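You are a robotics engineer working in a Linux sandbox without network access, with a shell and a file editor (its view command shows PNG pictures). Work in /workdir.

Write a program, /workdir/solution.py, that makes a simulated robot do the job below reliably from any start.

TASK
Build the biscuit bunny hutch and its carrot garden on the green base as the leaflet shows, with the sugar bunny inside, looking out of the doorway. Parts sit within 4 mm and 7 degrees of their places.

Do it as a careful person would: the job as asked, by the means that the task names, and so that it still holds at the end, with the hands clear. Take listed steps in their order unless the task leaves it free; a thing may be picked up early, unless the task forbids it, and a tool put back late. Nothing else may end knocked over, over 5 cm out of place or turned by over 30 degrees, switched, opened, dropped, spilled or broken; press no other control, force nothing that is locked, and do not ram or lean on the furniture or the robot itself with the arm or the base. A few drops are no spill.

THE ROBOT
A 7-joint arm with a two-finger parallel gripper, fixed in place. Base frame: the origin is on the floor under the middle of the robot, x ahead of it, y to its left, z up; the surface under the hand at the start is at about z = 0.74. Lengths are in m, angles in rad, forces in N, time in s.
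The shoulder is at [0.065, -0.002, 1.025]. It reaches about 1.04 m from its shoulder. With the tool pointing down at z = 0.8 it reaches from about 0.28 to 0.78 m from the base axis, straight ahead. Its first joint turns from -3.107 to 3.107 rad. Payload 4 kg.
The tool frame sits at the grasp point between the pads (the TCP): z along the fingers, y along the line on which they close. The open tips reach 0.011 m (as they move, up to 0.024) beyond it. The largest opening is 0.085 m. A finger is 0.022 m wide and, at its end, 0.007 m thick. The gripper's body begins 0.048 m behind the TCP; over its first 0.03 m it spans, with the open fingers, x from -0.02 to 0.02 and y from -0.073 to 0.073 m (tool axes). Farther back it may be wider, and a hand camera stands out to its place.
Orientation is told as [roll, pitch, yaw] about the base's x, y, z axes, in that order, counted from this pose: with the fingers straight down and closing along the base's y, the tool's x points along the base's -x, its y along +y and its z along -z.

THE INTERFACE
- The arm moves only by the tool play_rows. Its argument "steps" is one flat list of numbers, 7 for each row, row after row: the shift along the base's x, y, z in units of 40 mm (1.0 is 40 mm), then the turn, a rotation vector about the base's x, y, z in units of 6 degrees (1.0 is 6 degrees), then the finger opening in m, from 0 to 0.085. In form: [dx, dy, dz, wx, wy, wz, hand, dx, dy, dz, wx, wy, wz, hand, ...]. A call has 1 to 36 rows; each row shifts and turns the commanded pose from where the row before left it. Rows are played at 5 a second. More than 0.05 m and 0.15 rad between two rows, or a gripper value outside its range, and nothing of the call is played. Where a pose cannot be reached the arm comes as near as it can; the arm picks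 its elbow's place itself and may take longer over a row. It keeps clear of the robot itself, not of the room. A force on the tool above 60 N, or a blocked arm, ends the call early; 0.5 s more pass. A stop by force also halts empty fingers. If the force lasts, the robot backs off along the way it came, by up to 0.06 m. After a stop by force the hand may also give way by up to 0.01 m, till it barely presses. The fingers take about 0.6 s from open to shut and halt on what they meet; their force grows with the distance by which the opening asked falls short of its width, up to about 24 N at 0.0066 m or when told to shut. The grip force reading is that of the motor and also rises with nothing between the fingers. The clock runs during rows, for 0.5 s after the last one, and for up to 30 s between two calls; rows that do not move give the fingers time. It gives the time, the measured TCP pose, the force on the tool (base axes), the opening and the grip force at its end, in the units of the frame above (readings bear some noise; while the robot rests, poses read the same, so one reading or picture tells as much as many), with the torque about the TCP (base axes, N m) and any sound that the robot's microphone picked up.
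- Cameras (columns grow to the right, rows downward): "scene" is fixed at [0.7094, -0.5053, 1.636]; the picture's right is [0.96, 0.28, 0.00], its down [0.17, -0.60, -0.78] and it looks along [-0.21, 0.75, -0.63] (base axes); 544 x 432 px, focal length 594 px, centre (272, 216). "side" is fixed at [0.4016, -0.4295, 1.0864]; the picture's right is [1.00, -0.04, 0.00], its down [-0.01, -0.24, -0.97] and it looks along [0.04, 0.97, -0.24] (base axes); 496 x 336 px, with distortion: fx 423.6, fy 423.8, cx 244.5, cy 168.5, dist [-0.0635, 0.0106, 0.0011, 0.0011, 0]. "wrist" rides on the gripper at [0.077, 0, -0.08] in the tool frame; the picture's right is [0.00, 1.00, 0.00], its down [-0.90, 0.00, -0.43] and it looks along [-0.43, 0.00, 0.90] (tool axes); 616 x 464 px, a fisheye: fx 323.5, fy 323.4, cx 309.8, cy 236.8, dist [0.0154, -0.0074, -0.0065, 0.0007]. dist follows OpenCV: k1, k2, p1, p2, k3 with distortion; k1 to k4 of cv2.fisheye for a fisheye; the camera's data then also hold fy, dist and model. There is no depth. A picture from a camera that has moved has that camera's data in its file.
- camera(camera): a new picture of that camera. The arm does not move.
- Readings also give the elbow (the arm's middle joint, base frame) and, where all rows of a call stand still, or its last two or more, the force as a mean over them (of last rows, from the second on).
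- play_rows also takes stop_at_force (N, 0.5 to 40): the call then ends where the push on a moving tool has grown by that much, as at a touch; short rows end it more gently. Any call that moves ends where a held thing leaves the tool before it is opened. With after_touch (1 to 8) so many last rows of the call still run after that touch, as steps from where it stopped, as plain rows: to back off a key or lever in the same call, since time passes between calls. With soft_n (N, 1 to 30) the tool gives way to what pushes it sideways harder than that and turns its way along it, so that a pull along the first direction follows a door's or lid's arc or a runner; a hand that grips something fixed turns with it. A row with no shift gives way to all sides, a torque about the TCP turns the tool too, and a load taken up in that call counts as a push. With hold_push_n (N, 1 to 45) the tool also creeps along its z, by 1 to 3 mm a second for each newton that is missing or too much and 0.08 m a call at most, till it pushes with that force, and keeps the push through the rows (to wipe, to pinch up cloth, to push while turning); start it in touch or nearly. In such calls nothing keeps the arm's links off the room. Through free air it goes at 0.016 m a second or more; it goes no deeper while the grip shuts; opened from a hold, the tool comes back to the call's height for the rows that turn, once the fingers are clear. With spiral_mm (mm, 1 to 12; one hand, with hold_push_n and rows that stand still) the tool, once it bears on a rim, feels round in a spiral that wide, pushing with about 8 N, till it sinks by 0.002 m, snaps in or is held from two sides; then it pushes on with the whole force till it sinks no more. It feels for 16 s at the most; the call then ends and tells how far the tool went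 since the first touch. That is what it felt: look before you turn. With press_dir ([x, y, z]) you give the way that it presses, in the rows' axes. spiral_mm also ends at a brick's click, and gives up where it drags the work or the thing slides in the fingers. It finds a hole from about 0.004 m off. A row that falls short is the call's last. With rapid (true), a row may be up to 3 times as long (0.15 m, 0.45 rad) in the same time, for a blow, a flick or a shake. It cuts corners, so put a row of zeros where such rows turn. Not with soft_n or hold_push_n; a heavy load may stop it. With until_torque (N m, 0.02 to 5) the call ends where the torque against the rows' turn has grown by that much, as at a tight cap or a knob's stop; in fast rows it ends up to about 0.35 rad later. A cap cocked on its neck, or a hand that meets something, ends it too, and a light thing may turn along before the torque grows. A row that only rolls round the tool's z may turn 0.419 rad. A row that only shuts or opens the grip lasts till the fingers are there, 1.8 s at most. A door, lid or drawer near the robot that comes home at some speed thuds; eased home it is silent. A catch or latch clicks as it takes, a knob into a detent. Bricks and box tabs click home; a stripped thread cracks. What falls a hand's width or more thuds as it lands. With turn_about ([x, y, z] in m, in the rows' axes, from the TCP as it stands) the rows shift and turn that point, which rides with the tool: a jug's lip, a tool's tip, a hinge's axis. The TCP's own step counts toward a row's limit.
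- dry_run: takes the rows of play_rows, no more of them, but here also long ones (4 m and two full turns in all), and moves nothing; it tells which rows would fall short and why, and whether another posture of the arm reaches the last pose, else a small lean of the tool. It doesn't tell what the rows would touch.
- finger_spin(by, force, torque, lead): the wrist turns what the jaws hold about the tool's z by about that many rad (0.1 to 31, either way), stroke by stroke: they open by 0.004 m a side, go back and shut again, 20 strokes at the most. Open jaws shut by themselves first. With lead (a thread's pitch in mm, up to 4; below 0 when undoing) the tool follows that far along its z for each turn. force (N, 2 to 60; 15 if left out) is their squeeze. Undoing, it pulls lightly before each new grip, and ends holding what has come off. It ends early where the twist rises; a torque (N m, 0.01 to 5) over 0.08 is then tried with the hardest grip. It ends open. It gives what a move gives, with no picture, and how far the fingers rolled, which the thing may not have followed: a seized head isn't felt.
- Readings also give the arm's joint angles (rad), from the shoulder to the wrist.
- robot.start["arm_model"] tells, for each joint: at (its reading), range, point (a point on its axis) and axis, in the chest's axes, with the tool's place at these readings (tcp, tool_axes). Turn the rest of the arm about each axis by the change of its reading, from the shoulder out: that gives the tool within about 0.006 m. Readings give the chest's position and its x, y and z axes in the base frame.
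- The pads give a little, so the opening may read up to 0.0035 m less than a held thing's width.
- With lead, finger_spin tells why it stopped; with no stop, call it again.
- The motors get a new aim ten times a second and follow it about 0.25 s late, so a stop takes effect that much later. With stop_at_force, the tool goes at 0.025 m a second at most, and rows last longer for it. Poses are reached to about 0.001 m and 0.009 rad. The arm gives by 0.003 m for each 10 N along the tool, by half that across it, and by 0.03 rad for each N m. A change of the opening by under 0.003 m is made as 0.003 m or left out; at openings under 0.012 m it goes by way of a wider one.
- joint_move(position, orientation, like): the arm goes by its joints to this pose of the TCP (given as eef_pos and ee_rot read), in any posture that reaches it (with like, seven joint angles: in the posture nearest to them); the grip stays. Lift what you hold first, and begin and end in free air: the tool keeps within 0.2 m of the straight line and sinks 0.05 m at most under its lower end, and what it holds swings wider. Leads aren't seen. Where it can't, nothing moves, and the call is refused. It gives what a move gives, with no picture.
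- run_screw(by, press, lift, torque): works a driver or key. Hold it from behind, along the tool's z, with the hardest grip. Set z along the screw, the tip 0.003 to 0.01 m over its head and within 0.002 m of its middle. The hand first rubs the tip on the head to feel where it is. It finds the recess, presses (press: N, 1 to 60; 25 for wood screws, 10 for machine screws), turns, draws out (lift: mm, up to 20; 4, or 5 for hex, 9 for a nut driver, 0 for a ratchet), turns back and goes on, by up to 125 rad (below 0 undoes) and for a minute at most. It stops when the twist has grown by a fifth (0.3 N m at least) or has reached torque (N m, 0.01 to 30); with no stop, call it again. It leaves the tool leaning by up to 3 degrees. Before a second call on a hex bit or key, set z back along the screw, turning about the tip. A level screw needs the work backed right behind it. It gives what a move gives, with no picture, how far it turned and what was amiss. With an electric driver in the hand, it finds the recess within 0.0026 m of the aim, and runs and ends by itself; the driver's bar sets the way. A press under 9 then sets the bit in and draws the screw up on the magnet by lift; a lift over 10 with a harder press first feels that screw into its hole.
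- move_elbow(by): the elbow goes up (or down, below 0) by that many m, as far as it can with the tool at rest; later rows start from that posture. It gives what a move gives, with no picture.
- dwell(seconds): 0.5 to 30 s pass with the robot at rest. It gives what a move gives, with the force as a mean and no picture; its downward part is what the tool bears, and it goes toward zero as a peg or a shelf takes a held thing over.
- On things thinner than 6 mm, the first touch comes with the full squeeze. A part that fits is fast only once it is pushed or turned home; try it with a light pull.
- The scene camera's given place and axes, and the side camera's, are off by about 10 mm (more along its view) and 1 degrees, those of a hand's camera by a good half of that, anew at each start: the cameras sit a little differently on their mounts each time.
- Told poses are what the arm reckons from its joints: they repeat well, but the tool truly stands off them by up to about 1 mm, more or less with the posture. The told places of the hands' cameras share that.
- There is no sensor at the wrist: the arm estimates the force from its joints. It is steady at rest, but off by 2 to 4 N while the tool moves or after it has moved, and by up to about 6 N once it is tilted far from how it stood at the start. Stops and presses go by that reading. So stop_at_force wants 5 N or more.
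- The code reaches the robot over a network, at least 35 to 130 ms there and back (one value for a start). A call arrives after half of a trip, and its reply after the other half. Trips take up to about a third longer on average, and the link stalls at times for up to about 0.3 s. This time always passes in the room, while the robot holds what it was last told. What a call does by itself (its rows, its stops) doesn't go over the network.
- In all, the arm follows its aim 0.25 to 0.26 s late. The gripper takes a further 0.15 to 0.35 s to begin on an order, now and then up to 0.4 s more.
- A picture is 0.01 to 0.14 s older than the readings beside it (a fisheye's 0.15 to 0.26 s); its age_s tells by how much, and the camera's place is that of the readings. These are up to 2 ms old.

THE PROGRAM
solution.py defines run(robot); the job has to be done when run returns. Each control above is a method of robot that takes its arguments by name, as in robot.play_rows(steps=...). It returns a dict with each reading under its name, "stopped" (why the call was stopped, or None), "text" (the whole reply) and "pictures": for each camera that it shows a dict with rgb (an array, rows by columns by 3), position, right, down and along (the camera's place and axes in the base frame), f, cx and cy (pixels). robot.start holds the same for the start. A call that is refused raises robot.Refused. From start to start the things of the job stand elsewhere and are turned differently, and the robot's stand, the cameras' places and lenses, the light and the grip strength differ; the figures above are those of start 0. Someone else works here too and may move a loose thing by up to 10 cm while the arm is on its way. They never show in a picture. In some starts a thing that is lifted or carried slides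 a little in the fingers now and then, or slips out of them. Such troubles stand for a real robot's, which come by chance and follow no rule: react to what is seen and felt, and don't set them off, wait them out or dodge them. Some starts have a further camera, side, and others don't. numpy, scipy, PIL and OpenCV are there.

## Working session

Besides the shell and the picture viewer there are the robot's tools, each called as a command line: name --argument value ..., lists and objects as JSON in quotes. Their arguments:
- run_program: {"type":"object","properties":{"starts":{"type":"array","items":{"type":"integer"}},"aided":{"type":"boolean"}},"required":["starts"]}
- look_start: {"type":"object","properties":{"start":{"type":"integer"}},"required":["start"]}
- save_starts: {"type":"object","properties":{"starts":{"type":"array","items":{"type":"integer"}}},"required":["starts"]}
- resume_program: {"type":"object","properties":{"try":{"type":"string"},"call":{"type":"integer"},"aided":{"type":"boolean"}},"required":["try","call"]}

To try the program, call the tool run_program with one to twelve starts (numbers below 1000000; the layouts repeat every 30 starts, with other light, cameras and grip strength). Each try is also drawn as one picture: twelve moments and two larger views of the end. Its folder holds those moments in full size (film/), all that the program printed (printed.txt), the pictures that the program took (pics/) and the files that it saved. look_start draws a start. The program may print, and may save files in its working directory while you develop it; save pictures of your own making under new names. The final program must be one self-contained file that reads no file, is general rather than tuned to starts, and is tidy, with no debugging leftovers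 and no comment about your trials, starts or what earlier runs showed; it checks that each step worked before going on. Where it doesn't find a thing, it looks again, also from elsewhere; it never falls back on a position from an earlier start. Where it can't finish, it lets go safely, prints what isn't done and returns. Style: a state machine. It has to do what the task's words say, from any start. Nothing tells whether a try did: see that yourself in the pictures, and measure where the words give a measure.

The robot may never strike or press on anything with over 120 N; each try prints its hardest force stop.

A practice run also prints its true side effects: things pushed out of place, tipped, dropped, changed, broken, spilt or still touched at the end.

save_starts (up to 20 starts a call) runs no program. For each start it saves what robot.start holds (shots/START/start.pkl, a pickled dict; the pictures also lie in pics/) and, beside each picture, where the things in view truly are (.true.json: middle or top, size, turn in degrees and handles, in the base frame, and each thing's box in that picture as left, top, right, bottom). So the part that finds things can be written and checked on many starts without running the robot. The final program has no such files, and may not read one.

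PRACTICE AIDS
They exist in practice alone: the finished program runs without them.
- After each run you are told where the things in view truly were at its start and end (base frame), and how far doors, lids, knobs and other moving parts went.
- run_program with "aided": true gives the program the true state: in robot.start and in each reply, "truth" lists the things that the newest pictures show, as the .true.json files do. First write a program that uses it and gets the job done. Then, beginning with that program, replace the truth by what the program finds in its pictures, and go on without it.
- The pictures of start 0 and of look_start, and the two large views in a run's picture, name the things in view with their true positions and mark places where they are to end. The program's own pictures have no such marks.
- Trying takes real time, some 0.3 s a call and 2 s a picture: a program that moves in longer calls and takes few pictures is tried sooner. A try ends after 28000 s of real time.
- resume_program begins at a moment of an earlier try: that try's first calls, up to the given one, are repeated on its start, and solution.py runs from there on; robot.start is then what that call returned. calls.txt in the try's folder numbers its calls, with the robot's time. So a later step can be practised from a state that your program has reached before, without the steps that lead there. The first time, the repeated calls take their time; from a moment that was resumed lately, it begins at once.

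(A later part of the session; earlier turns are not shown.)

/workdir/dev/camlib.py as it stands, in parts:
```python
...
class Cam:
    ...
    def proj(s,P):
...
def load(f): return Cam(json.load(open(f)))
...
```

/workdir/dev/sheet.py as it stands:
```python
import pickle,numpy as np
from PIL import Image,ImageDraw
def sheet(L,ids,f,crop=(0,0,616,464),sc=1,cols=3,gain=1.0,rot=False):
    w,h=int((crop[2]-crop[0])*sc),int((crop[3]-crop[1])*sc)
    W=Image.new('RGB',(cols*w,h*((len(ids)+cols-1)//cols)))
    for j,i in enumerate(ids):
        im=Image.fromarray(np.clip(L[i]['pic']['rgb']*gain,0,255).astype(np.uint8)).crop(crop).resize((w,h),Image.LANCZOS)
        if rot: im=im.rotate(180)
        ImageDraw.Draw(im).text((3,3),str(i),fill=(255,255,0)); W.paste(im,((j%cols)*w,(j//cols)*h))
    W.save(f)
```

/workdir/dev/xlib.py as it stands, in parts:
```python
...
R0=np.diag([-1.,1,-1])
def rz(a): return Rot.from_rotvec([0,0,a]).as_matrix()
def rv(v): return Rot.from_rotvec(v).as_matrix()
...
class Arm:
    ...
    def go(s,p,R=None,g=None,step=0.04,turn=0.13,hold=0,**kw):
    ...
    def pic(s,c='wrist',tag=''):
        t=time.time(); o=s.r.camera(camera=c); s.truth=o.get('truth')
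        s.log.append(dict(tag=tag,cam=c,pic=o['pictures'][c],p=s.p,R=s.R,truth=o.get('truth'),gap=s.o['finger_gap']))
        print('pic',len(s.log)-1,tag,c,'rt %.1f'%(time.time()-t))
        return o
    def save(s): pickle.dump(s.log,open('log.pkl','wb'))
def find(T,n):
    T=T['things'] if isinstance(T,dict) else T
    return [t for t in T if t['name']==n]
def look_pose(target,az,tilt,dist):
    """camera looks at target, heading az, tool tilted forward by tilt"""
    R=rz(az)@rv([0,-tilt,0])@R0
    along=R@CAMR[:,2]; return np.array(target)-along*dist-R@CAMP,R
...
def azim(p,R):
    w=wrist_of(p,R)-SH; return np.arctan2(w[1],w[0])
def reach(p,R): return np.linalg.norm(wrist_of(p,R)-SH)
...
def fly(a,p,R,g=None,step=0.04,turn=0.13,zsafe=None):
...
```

View /workdir/view/a.png

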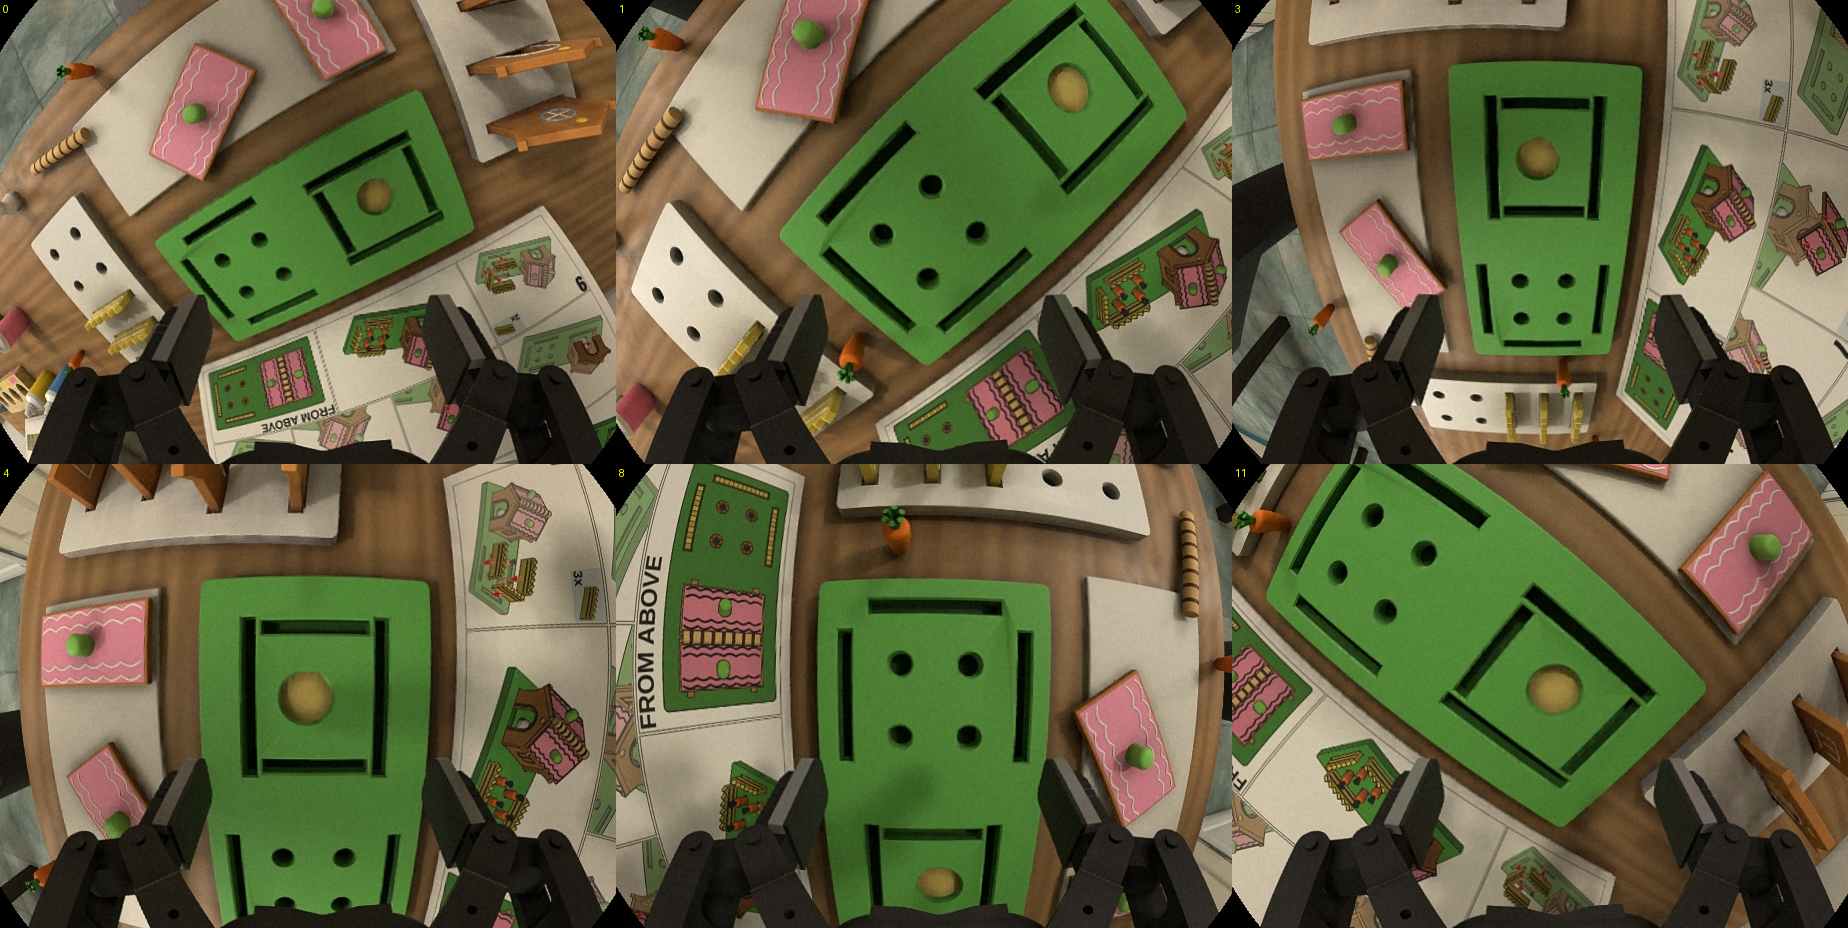

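View /workdir/view/b.png

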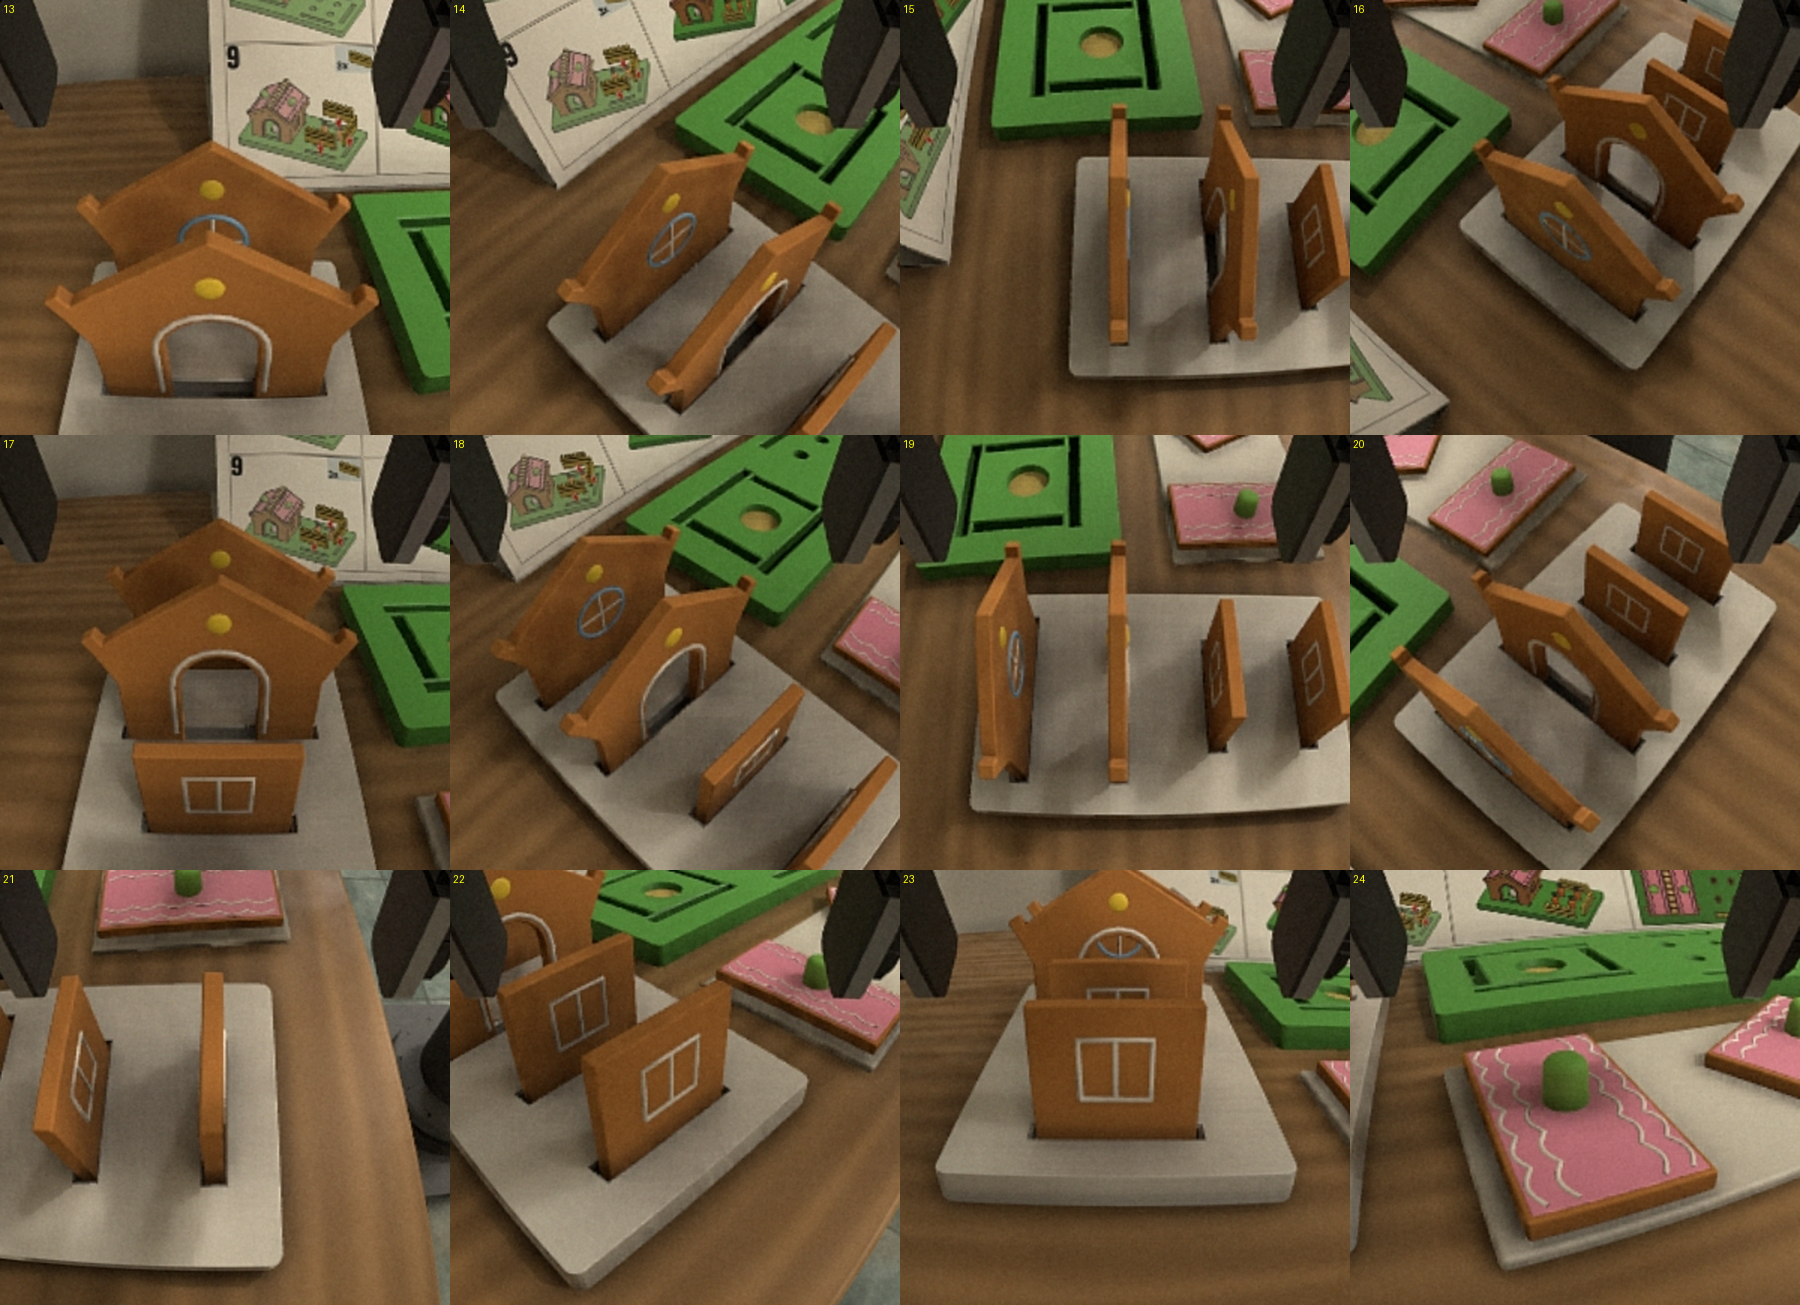

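```bash
cd /workdir; python3 -c "
import sys; sys.path.insert(0,'dev')
from sheet import *
L=pickle.load(open('runs/007_start3/log.pkl','rb'))
sheet(L,[32,33,34,35,36,37,38,39,41,42,43,27],'view/a.png',crop=(235,162,385,312),sc=3,cols=4,gain=1.3,rot=True)
sheet(L,[25,28,30,31,26,29],'view/b.png',crop=(185,112,435,362),sc=2,cols=3,gain=1.3,rot=True)
"
```

```text
(no output)
```

View /workdir/view/a.png

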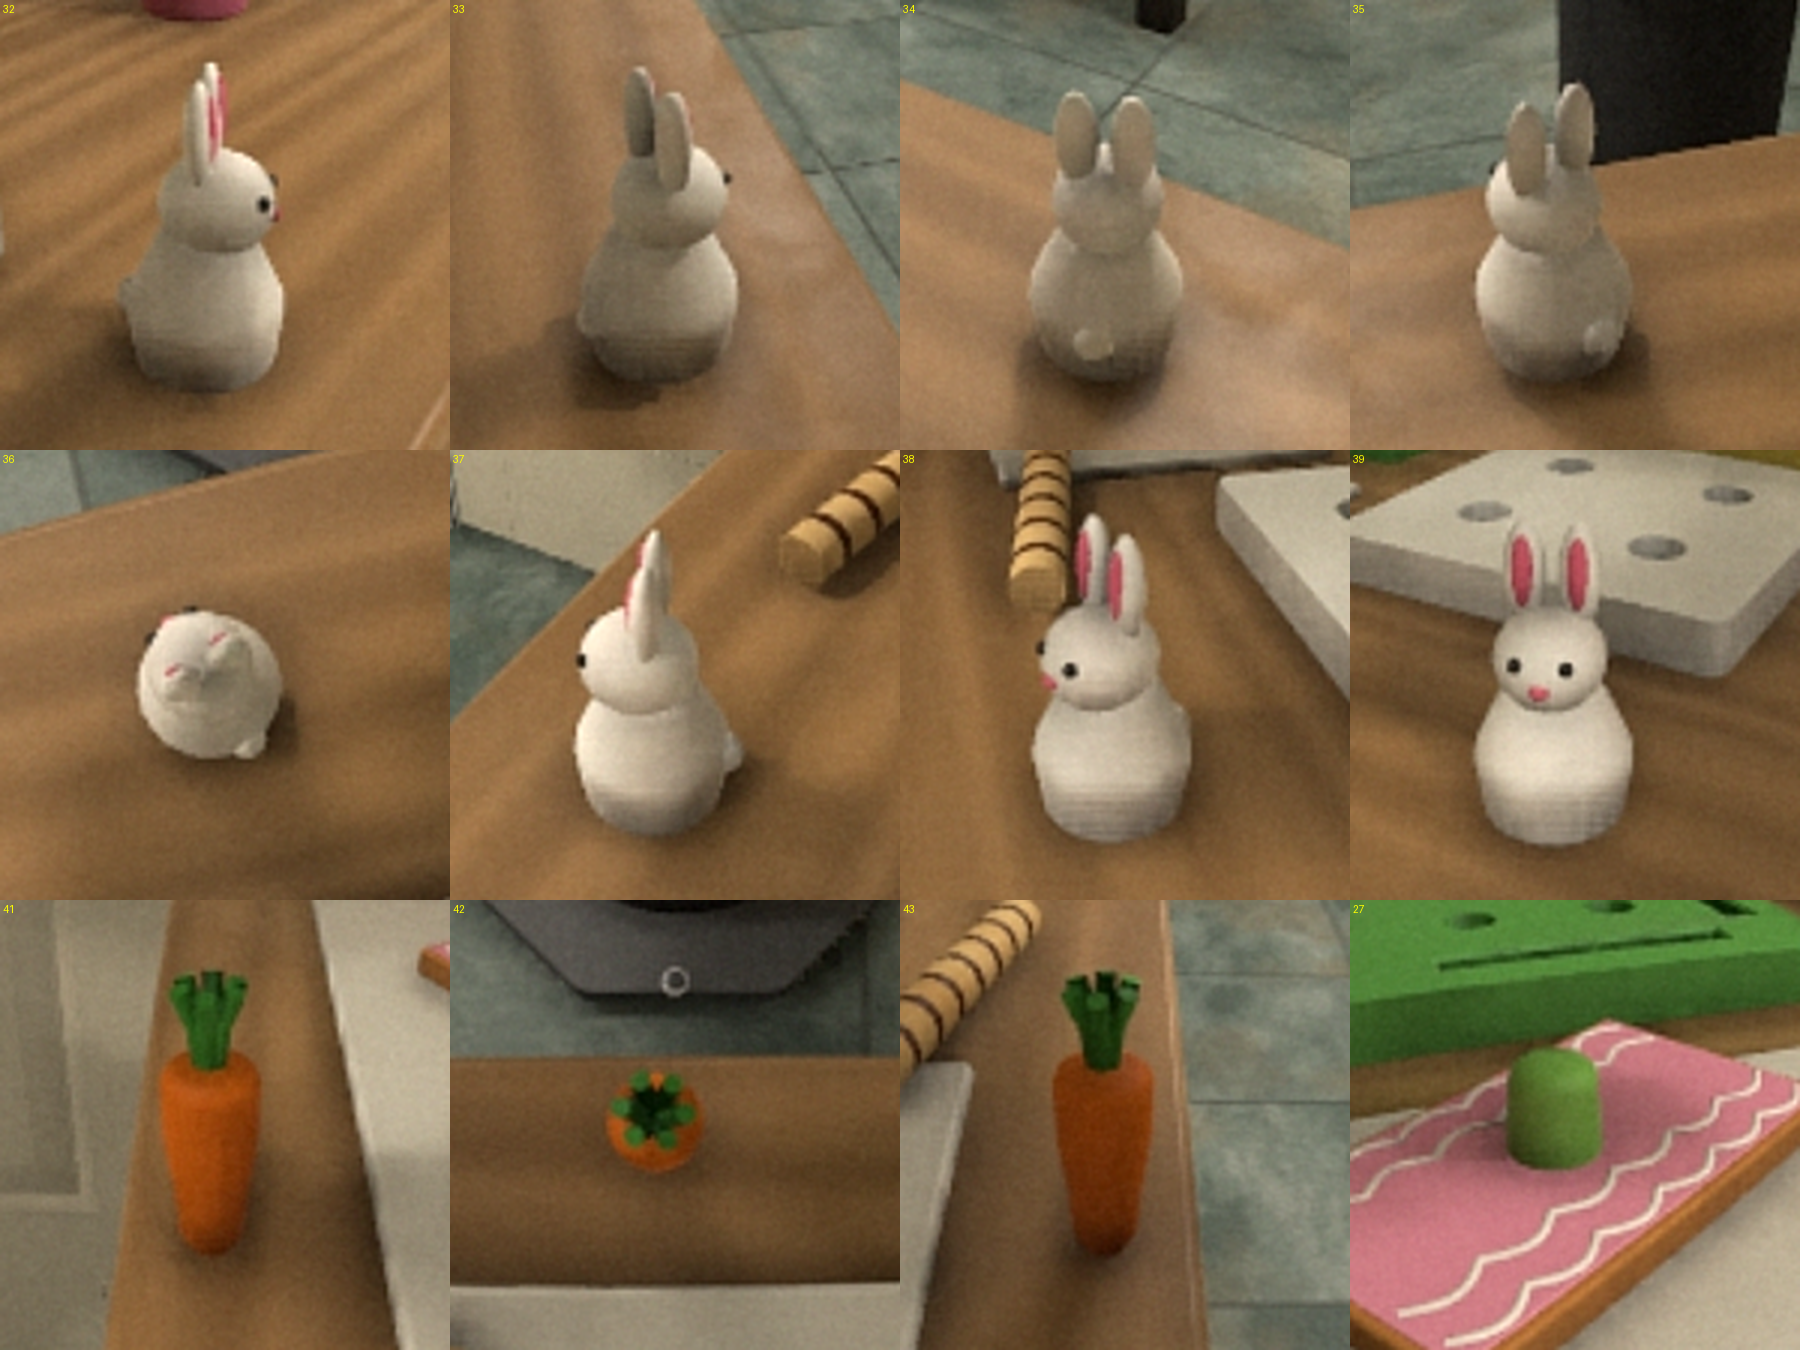

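View /workdir/view/b.png

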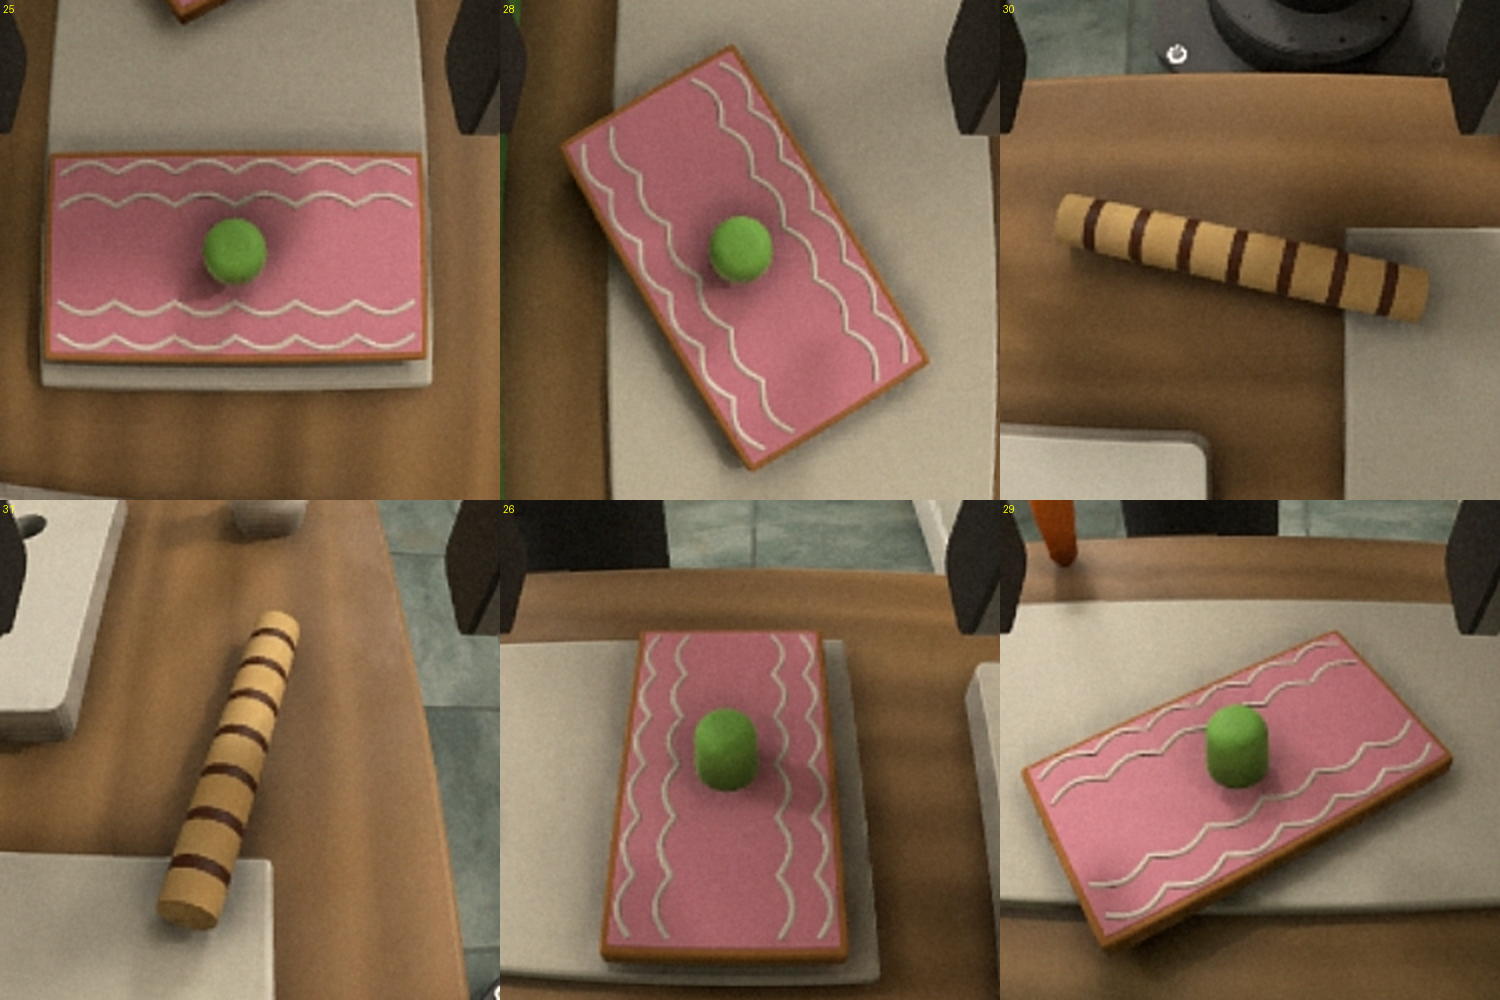

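```bash
cd /workdir; cat > dev/rect.py <<'E'
import numpy as np,cv2
from PIL import Image,ImageDraw
def rect(cam,rgb,o,ex,ey,xr,yr,res=0.0002,gain=1.3,grid=0.01):
    xs=np.arange(xr[0],xr[1],res); ys=np.arange(yr[1],yr[0],-res); X,Y=np.meshgrid(xs,ys)
    P=o+X.reshape(-1,1)*ex+Y.reshape(-1,1)*ey; uv=cam.proj(P).astype(np.float32).reshape(*X.shape,2)
    im=cv2.remap(rgb,uv[...,0],uv[...,1],cv2.INTER_CUBIC); im=Image.fromarray(np.clip(im*gain,0,255).astype(np.uint8)); d=ImageDraw.Draw(im)
    if grid:
        for x in np.arange(np.ceil(xr[0]/grid),xr[1]/grid)*grid:
            d.text(((x-xr[0])/res-6,0),'%d'%round(x*1000),fill=(255,255,0))
            for y in np.arange(np.ceil(yr[0]/grid),yr[1]/grid)*grid:
                a,b=(x-xr[0])/res,(yr[1]-y)/res; d.line([a-2,b,a+2,b],fill=(0,255,255)); d.line([a,b-2,a,b+2],fill=(0,255,255))
        for y in np.arange(np.ceil(yr[0]/grid),yr[1]/grid)*grid: d.text((0,(yr[1]-y)/res-5),'%d'%round(y*1000),fill=(255,255,0))
    return im
def tile(ims,f,cols=2):
    w=max(i.size[0] for i in ims);h=max(i.size[1] for i in ims);W=Image.new('RGB',(w*cols,h*((len(ims)+cols-1)//cols)))
    for j,im in enumerate(ims): W.paste(im,((j%cols)*w,(j//cols)*h))
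    W.save(f)
E
python3 -c "
import sys,pickle; sys.path.insert(0,'dev')
from camlib import *; from rect import *
L=pickle.load(open('runs/007_start3/log.pkl','rb'))
o=np.array([.4,.513,.756]);u=np.array([1,-1,0])/2**.5;v=np.array([1,1,0])/2**.5
tile([rect(Cam(L[i]['pic']),L[i]['pic']['rgb'],o,u,v,xr,(-.075,.075),0.00017) for i,xr in ((4,(-.14,.01)),(8,(-.01,.14)))],'view/a.png')
"
```

```text
(no output)
```

View /workdir/view/a.png

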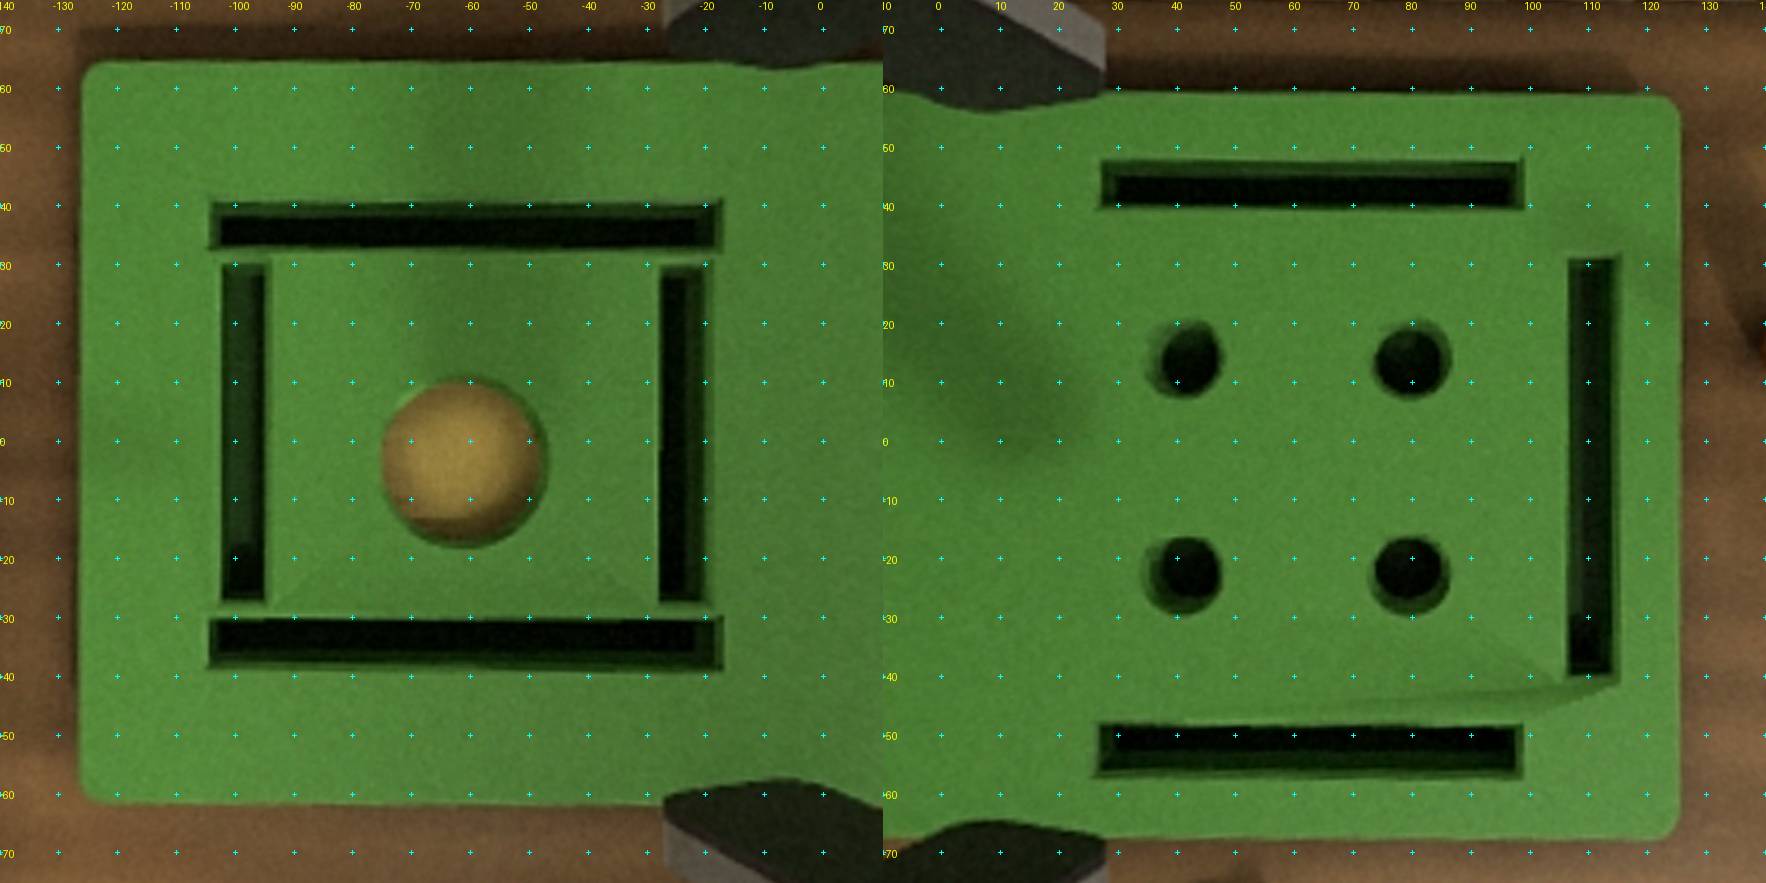

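```bash
cd /workdir; cat > dev/x3.py <<'E'
def run(robot):
    a=Arm(robot); T=robot.start['truth']
    a.log.append(dict(tag='start',cam='wrist',pic=robot.start['pictures']['wrist'],p=a.p,R=a.R,truth=T,gap=0.085))
    b=find(T,'garden base')[0]; c=np.array([*b['centre'][:2],0]); yaw=np.radians(b['yaw']); G=rz(yaw); W=lambda *p:c+G@np.array(p)
    D=np.radians
    def view(t,h,tilt,d,tag,zs=0.9):
        p,R=look_pose(t,yaw+D(h),D(tilt),d)
        for k in range(40):
            if reach(p,R)<0.72: break
            az=azim(p,R); Q=rv(np.array([np.sin(az),-np.cos(az),0])*D(1)); R=Q@R; p=t+Q@(p-t)
        fly(a,p,R,step=0.04,turn=0.14); a.pic(tag=tag)
    for u,v,h,tilt,d in [(-0.16,-0.07,0,0,0.33),(-0.02,0,0,-15,0.2),(0.06,-0.07,0,0,0.33),(0.30,-0.07,0,0,0.33),(0.30,-0.11,-90,-10,0.33),(0.08,-0.13,-90,-5,0.33),(0.03,0,-90,-25,0.22),(-0.2,-0.1,-90,-10,0.33),(-0.23,-0.07,-180,0,0.33),(0,0,-180,10,0.22),(0,-0.07,-180,0,0.33),(0.24,-0.07,-180,0,0.33)]:
        view(W(u,v,0.756),h,tilt,d,'survey')
    if abs(a.log[0]['p'][0]-0.194)<1e-4:
        for h,g in [(-180,0.085),(-180,0.02),(-90,0.02),(-135,0.02)]:
            fly(a,np.array([0.42,-0.05,0.90]),rz(D(h))@R0,g=g); a.go(a.p,hold=4); a.pic('side','hand'); a.pic('wrist','hand')
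        for g in (0.04,0.014,0.007,0.0): a.go(a.p,g=g); a.pic('wrist','hand')
        print('SMALL')
        for d in [(0,0,0),(0,0,0),(.5,0,0),(.5,0,0),(.5,0,0),(.5,0,0),(-.5,0,0),(-.5,0,0),(0,1,0),(0,1,0),(0,-1,0),(0,0,-1),(0,0,-1),(0,0,-5),(0,0,-5),(0,0,10),(0,0,0),(20,0,0),(-20,0,0),(20,0,0),(-20,0,0)]:
            o=robot.play_rows(steps=[x/40 for x in d]+[0,0,0,0.0]); print(d,o['eef_pos'],o['ee_rot'],o['force'],o['time'])
        o=robot.dwell(seconds=1); print(o['text'])
    a.save()
E
cat dev/xlib.py dev/x3.py > solution.py
```

```text
(no output)
```

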